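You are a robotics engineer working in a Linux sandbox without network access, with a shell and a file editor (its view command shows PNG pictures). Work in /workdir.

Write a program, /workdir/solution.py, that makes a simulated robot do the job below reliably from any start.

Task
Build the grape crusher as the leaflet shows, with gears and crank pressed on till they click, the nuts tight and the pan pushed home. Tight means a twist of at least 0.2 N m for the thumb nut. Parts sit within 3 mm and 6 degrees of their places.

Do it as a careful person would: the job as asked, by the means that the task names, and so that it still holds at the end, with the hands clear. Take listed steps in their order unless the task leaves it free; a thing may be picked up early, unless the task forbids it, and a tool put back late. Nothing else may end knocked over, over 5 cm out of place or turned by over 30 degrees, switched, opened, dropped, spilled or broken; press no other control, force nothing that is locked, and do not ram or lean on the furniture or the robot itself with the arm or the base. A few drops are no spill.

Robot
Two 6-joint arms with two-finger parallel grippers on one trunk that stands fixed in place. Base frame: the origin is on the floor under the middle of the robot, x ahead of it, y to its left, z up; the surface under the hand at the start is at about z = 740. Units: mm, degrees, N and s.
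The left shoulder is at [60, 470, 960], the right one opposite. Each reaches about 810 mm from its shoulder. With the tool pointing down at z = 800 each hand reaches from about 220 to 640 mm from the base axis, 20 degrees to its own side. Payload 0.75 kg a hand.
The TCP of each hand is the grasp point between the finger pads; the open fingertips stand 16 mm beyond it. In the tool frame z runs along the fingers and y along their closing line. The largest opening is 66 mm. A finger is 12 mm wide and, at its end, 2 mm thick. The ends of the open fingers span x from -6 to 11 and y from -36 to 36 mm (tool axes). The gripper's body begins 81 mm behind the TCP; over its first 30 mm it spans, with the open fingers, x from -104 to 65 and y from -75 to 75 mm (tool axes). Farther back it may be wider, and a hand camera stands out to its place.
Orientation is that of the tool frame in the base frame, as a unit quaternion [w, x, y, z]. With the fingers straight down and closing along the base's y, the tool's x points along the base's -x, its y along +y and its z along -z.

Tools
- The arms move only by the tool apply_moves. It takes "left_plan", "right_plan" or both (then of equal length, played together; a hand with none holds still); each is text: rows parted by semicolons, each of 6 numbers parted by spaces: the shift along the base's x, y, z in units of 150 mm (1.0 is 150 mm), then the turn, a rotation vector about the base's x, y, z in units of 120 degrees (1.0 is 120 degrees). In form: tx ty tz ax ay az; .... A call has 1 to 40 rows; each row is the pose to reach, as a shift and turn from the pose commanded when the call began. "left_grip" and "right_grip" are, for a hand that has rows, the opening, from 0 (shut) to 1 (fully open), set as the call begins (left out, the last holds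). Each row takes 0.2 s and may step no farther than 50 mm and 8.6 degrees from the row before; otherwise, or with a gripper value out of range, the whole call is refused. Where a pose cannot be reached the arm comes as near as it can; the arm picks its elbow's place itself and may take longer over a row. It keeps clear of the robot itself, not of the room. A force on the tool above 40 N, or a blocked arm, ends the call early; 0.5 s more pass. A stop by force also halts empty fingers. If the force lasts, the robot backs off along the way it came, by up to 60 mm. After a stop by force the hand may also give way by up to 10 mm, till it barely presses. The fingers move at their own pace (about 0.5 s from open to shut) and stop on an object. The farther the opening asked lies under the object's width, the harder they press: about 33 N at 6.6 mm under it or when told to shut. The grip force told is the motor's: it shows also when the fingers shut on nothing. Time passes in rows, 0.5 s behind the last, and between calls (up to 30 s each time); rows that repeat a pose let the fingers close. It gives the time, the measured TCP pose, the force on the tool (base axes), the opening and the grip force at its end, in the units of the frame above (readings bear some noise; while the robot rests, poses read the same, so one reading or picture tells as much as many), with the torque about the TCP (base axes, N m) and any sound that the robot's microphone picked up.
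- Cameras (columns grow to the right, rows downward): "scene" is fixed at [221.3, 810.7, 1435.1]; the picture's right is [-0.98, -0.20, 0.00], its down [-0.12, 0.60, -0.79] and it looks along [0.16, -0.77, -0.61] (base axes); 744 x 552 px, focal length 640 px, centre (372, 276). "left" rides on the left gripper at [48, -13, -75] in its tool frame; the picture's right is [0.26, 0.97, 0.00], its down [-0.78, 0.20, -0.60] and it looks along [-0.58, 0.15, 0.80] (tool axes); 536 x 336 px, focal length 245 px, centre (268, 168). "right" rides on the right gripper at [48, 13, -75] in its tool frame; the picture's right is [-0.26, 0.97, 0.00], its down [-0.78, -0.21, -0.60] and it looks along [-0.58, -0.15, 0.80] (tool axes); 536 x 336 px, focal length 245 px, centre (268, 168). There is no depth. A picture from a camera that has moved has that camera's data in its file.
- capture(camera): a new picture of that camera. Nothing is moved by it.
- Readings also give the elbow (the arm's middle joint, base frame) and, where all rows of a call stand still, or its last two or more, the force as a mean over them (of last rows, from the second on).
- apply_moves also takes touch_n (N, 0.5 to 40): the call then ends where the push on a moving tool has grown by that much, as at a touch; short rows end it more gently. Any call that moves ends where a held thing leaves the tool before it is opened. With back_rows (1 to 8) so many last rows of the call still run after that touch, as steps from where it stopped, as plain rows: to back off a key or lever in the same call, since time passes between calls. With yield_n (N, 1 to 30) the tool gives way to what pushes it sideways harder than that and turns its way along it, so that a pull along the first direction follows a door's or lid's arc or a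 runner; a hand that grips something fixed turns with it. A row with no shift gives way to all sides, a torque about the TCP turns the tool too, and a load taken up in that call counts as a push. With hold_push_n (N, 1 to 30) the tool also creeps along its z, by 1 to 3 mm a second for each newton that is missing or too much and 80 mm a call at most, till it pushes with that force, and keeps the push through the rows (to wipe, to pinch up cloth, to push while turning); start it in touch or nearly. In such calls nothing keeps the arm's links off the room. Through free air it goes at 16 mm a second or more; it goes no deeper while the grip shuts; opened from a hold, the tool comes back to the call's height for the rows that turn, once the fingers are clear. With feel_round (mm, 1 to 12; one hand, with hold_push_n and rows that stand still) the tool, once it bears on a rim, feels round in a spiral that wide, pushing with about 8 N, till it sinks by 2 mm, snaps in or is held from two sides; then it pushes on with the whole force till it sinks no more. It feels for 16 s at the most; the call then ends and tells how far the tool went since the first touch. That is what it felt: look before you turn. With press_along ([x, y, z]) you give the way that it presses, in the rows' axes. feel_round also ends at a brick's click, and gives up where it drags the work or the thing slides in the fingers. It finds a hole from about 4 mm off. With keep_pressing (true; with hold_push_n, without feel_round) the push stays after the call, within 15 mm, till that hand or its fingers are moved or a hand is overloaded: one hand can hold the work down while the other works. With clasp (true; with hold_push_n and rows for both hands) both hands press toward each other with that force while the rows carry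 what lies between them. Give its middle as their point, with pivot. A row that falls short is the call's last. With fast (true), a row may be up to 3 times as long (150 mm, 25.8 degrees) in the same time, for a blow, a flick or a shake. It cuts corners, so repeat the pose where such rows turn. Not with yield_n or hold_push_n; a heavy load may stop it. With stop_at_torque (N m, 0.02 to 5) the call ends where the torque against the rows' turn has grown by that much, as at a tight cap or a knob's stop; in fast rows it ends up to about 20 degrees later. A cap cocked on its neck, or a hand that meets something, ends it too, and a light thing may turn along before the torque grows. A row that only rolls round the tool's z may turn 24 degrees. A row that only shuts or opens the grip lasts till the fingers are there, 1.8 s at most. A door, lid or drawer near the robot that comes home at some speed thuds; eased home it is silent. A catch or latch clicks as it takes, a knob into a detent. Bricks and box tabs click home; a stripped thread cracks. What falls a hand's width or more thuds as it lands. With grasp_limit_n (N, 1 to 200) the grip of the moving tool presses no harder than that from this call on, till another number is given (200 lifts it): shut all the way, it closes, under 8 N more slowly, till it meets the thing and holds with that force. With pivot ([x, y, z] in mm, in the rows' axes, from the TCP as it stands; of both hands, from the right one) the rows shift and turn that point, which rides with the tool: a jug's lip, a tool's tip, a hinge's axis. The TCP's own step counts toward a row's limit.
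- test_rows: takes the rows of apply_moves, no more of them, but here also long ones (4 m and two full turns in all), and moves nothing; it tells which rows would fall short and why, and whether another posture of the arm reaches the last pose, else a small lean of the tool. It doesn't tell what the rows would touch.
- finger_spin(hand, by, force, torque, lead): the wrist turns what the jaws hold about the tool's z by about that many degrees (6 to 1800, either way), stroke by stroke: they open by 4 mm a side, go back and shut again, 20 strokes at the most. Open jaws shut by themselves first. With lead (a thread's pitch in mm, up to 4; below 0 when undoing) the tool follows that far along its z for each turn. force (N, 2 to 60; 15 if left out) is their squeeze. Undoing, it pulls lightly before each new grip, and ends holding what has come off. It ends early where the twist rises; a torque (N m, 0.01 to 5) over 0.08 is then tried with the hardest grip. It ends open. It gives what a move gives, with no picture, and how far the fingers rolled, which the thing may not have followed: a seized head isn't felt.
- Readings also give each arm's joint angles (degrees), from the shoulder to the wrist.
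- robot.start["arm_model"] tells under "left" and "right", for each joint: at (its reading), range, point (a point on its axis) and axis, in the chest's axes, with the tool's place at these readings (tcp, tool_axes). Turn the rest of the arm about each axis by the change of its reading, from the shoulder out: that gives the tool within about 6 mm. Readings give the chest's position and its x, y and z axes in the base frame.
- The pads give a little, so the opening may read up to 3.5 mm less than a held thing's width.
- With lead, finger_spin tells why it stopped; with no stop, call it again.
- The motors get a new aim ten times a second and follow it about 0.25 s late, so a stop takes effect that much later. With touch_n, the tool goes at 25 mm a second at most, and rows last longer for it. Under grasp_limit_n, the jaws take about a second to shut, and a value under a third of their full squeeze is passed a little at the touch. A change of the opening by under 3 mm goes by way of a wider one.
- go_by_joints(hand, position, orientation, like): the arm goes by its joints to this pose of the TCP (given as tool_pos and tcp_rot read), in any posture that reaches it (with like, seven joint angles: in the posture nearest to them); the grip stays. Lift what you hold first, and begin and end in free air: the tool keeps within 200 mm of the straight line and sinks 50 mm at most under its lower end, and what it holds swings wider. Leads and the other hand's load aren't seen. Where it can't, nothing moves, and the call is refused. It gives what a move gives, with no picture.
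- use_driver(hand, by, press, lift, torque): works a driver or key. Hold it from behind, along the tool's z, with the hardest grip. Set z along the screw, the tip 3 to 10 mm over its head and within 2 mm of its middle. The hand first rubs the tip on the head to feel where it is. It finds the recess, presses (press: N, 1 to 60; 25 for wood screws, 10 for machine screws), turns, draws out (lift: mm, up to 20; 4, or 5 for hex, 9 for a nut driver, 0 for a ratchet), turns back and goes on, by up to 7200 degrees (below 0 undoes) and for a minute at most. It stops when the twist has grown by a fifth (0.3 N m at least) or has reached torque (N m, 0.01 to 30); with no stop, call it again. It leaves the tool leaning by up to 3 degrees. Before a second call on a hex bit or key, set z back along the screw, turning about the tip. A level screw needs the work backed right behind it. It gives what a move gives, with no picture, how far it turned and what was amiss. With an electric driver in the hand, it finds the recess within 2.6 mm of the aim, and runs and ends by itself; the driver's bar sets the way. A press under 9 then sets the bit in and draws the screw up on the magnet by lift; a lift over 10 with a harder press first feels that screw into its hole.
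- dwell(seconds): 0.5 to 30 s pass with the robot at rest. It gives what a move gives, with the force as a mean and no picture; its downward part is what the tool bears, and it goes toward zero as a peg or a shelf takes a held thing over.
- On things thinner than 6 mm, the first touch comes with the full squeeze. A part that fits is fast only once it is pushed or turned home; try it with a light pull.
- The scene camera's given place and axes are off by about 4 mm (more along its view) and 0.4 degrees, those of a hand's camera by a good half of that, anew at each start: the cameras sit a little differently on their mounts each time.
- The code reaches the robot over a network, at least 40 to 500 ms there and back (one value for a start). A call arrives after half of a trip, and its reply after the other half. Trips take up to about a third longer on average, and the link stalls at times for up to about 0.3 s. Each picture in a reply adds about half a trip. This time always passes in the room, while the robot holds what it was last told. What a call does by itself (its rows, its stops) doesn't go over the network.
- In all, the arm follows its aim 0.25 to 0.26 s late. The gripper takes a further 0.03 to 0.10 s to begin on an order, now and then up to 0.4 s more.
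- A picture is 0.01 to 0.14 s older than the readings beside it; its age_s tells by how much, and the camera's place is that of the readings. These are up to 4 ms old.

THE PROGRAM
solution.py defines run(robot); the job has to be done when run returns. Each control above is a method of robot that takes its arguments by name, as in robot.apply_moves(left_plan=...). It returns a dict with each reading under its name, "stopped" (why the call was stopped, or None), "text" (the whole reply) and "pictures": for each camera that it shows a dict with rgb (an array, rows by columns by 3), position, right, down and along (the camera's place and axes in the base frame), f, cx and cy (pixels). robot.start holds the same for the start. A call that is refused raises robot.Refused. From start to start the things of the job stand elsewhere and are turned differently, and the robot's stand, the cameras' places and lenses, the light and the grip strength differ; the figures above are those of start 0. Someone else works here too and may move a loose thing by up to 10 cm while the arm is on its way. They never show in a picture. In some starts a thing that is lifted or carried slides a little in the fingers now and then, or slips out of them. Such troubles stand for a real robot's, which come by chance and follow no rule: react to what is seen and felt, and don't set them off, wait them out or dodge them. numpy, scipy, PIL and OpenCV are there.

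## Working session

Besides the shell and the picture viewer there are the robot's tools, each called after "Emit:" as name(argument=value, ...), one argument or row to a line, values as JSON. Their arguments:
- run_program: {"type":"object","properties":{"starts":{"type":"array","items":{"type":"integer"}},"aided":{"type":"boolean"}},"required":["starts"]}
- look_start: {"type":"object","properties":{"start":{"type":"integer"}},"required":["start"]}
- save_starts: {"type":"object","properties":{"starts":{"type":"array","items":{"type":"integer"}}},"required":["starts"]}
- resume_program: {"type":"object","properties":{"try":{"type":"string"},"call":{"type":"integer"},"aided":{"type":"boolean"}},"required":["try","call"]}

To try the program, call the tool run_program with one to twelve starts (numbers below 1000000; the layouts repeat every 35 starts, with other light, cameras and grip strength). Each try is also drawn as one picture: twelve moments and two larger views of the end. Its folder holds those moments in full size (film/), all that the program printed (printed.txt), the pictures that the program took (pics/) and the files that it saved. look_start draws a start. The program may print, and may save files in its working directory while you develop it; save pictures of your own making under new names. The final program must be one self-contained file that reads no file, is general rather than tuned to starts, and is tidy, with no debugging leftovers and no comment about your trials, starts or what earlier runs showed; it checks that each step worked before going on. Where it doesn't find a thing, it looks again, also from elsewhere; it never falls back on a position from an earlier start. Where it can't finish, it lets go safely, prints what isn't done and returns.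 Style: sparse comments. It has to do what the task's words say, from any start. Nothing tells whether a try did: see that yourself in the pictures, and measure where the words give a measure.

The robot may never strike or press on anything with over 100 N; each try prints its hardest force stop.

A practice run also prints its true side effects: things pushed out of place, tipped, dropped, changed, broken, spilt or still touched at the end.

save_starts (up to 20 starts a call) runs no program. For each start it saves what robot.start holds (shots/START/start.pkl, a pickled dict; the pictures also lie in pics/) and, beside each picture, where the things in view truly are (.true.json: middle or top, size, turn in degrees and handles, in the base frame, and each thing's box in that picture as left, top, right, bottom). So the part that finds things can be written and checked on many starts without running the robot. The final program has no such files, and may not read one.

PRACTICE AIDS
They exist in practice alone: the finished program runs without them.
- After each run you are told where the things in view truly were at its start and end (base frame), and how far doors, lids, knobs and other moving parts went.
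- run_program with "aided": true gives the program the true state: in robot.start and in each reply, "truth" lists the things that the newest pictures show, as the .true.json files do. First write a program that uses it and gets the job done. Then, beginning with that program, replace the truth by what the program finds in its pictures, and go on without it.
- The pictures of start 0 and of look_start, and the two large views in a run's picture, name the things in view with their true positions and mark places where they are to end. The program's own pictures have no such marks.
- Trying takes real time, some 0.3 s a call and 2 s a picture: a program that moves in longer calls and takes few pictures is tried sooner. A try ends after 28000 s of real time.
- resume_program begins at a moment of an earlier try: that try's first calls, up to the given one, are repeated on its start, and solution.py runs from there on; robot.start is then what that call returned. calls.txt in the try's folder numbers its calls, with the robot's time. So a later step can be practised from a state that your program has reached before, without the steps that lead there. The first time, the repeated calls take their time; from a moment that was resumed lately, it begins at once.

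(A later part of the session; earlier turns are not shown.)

View /workdir/runs/048_start322/film.png

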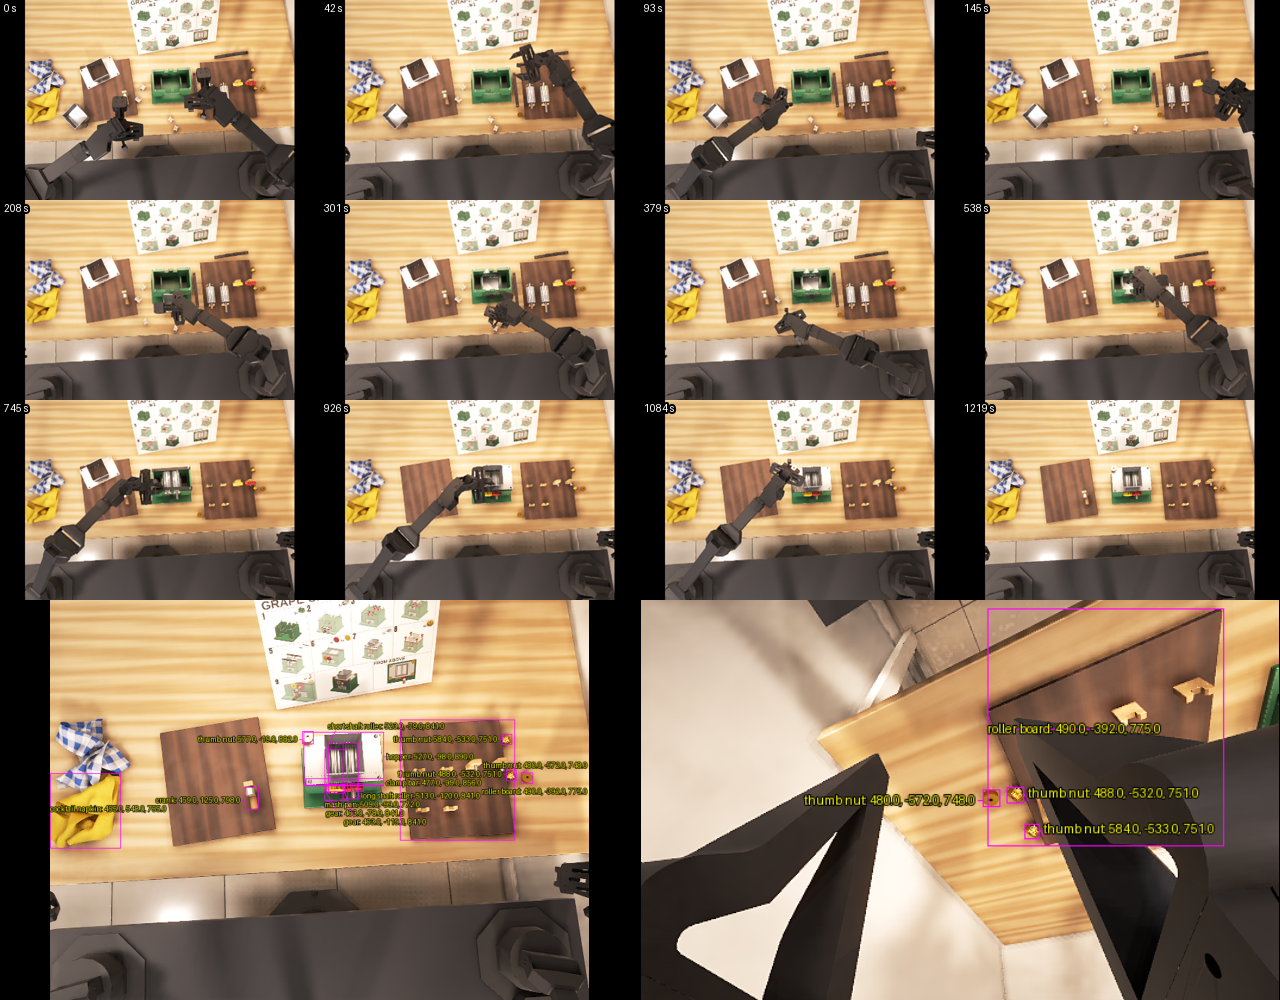

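```bash
cd /workdir && python - <<'E'
from PIL import Image, ImageDraw
import glob, numpy as np
S=(310,313,328,331)
out=Image.new('RGB',(1600,1200))
for i,s in enumerate(S):
    im=Image.open(sorted(glob.glob('runs/048_start%d/film/*.png'%s))[-1]).convert('RGB')
    a=np.asarray(im).astype(int); h,w,_=a.shape
    g=(a[...,1]>a[...,0]+15)&(a[...,1]>a[...,2]+10); g[:int(h*.3)]=0
    y,x=np.nonzero(g); cx,cy=int(np.median(x)),int(np.median(y))-h//14
    r=w//8
    c=im.crop((cx-r,cy-r*3//4,cx+r,cy+r*3//4)).resize((800,600),Image.LANCZOS)
    ImageDraw.Draw(c).text((5,5),str(s),fill='red'); out.paste(c,(i%2*800,i//2*600))
out.save('/tmp/ends.png')
E
for s in 310 313 328 331; do echo $s; ls runs/048_start$s/pics | tail -4; done; tail -3 runs/048_start310/calls.txt | cut -c1-200; grep -c "force" runs/048_start310/printed.txt
```

```text
310
983_right.json
983_right.png
991_right.json
991_right.png
313
984_left.json
984_left.png
993_left.json
993_left.png
328
982_left.json
982_left.png
991_left.json
991_left.png
331
996_left.json
996_left.png
999_left.json
999_left.png
1046 2551.1 s apply_moves
1047 2551.6 s capture
1048 2557.3 s apply_moves
0
```

View /tmp/ends.png

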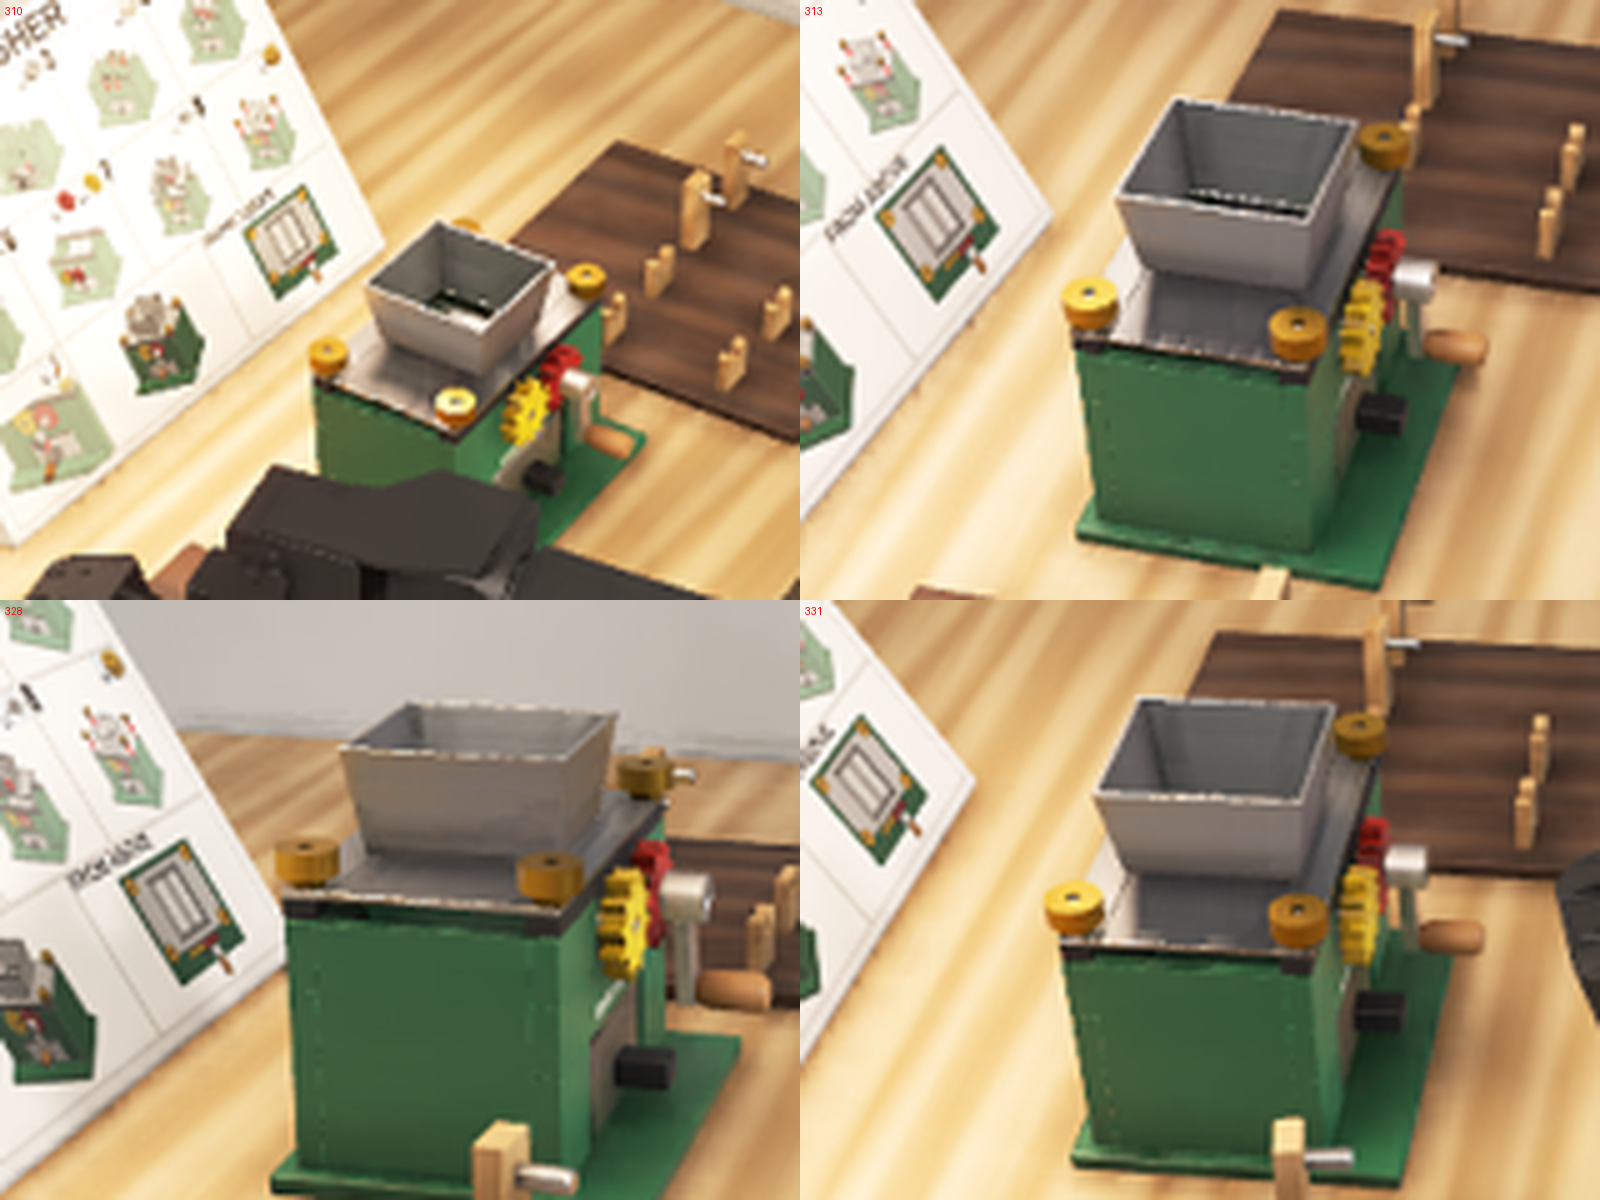

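```bash
cd /workdir; cmp solution.py /tmp/solution_048.py && echo same; python3 -m py_compile solution.py && echo ok; wc -l solution.py; ls -d runs/048_* ; ls runs/048_start313 runs/048_start313/film; for k in 310 313 328 331; do echo == $k; tail -n 8 runs/048_start$k/printed.txt | cut -c1-220; done
```

```text
same
ok
2611 solution.py
runs/048_start301
runs/048_start304
runs/048_start307
runs/048_start310
runs/048_start313
runs/048_start316
runs/048_start319
runs/048_start322
runs/048_start325
runs/048_start328
runs/048_start331
runs/048_start334
runs/048_start313:
calls.txt
film
film.png
pics
printed.txt
solution.py

runs/048_start313/film:
00_0s.png
01_53s.png
02_121s.png
03_205s.png
04_323s.png
05_529s.png
06_813s.png
07_1004s.png
08_1238s.png
09_1525s.png
10_1883s.png
11_2310s.png
== 310
The crusher is built.
== 313
The crusher is built.
== 328
Trouble: a block has moved.
Trouble: a block was not where it had been seen.
The crusher is built.
== 331
Trouble: a block has moved.
Trouble: a block was not where it had been seen.
The crusher is built.
```

View /workdir/runs/048_start313/film.png

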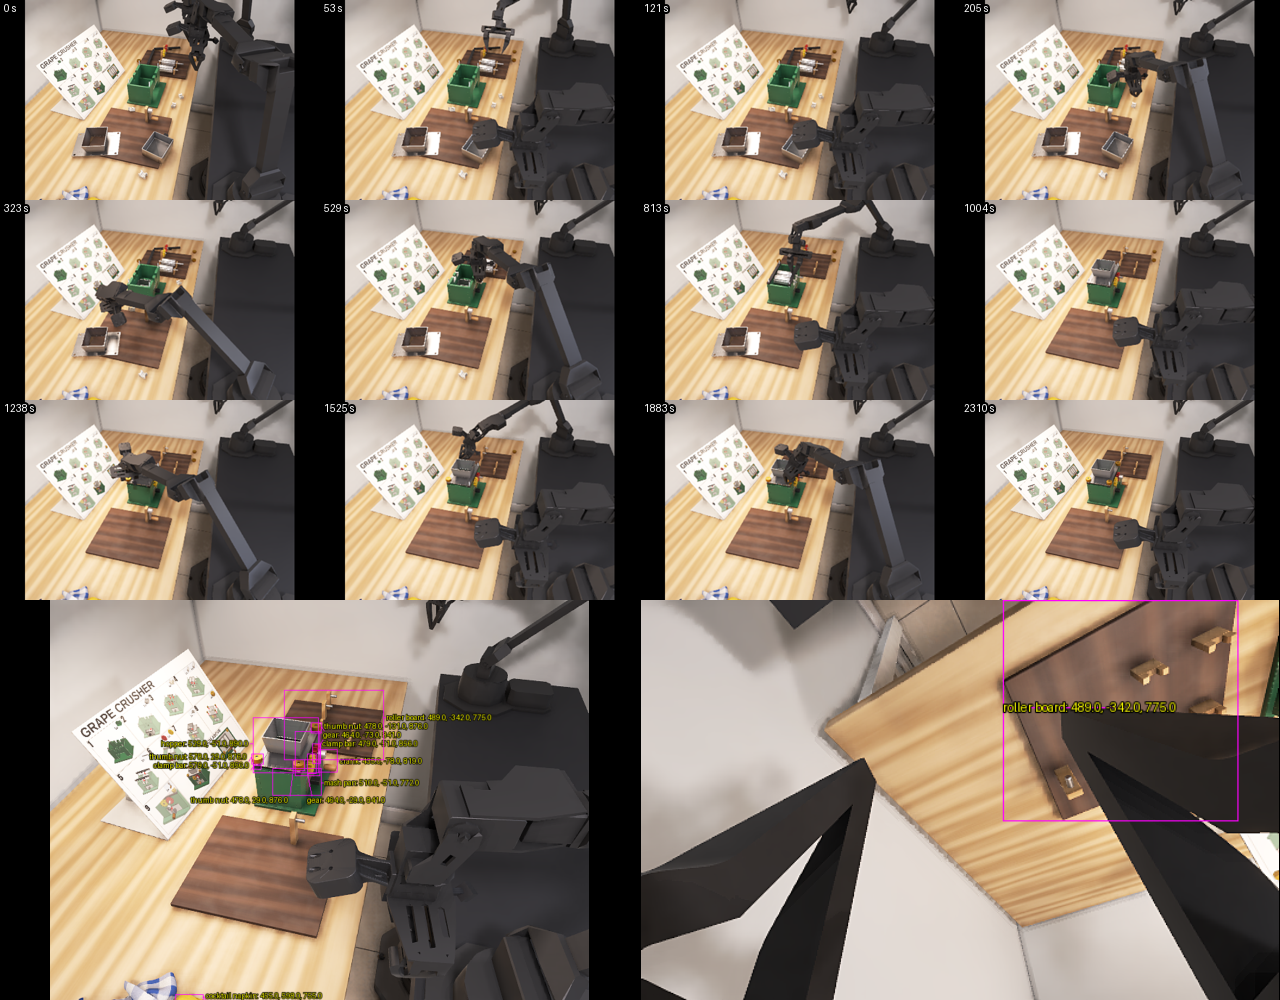

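```bash
cd /workdir; for k in 310 313 328 331; do ls runs/048_start$k/pics | grep png | tail -n 8 | tr '\n' ' '; echo; done
python3 - <<'E'
import glob,os
from PIL import Image, ImageDraw
W,H=400,250
sheet=Image.new('RGB',(W*5,H*4))
for r,k in enumerate((310,313,328,331)):
    fs=[f for f in glob.glob(f'runs/048_start{k}/pics/*.png')+glob.glob(f'runs/048_start{k}/pics/*.jpg') if 'scene' not in f]
    fs.sort(key=lambda f:int(os.path.basename(f).split('_')[0]))
    for c,f in enumerate(fs[-5:]):
        im=Image.open(f).convert('RGB').resize((W,H)); ImageDraw.Draw(im).text((3,3),f'{k} {os.path.basename(f)}',fill=(255,0,255)); sheet.paste(im,(c*W,r*H))
sheet.save('/tmp/last_hand.png')
E
```

```text
960_right.png 962_right.png 964_right.png 969_right.png 973_right.png 975_right.png 983_right.png 991_right.png 
955_right.png 957_right.png 964_right.png 967_right.png 971_left.png 974_left.png 984_left.png 993_left.png 
936_right.png 941_left.png 944_left.png 954_left.png 963_left.png 973_left.png 982_left.png 991_left.png 
966_left.png 968_left.png 974_left.png 981_left.png 990_left.png 993_left.png 996_left.png 999_left.png 
```

View /tmp/last_hand.png

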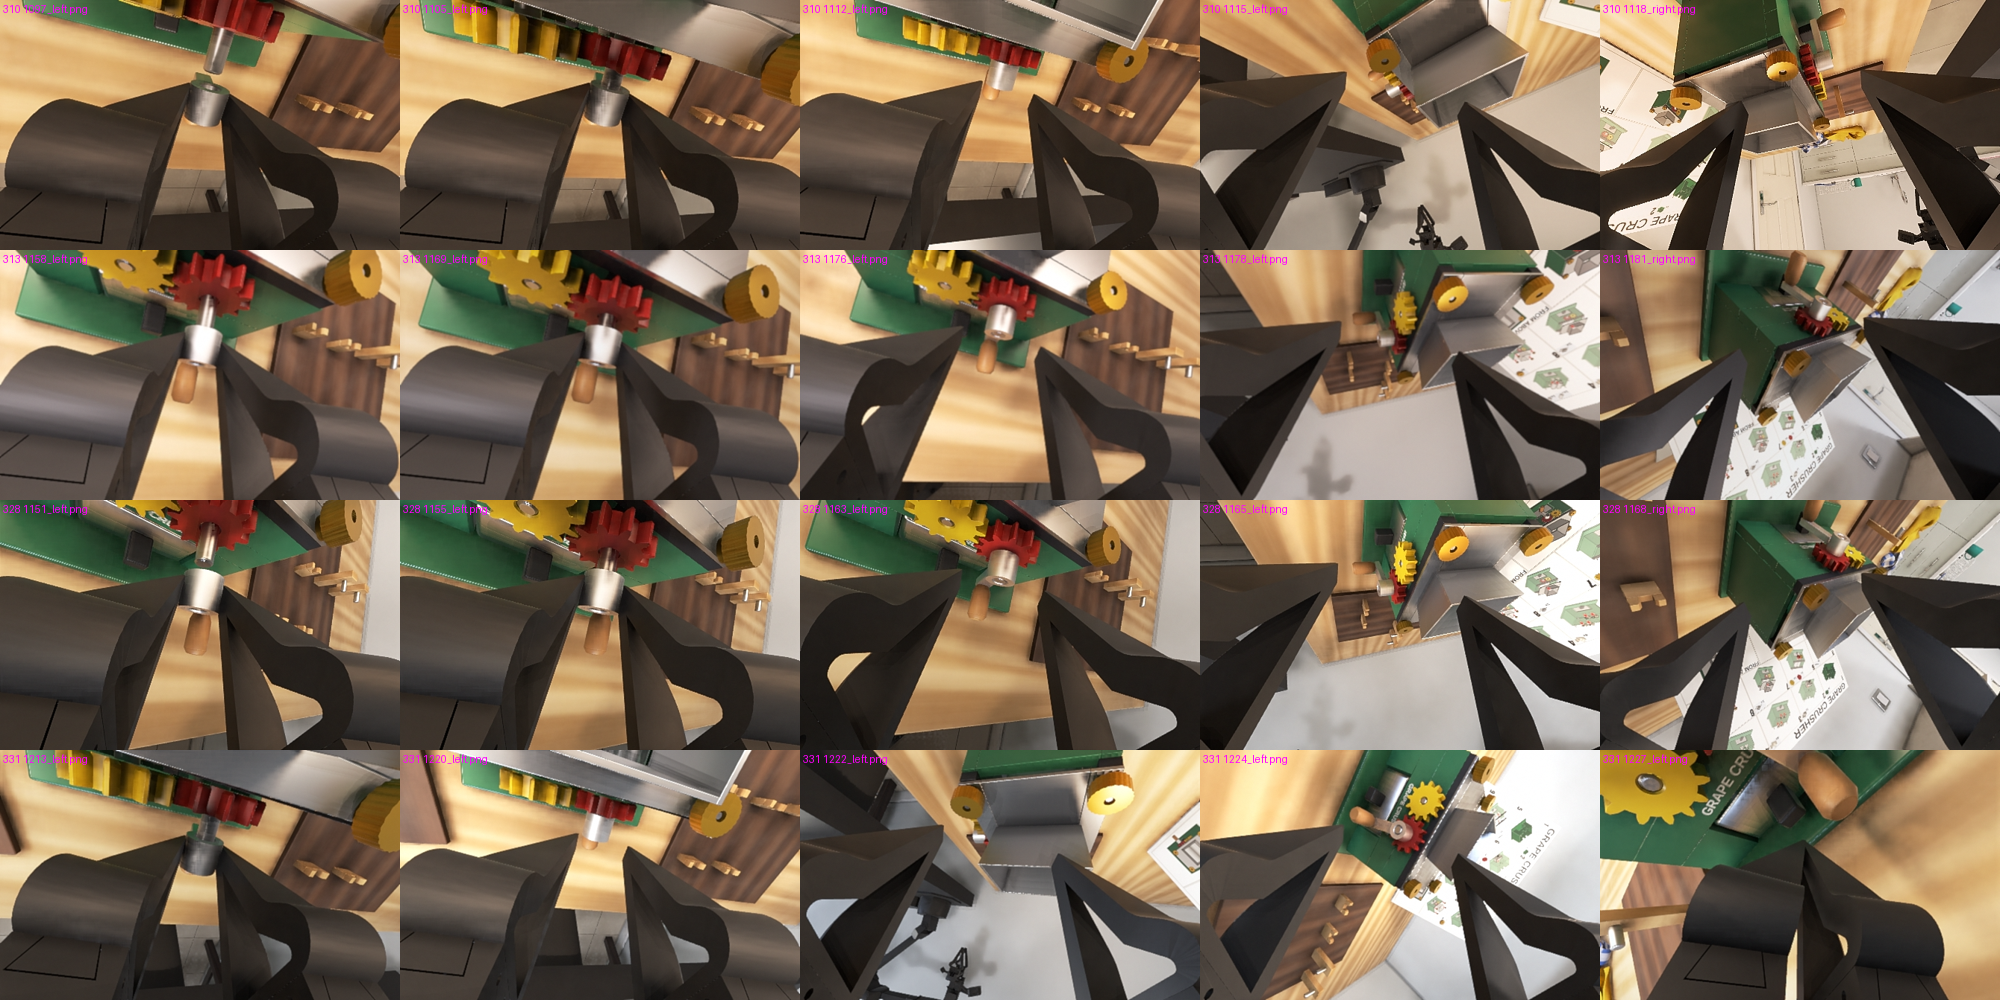

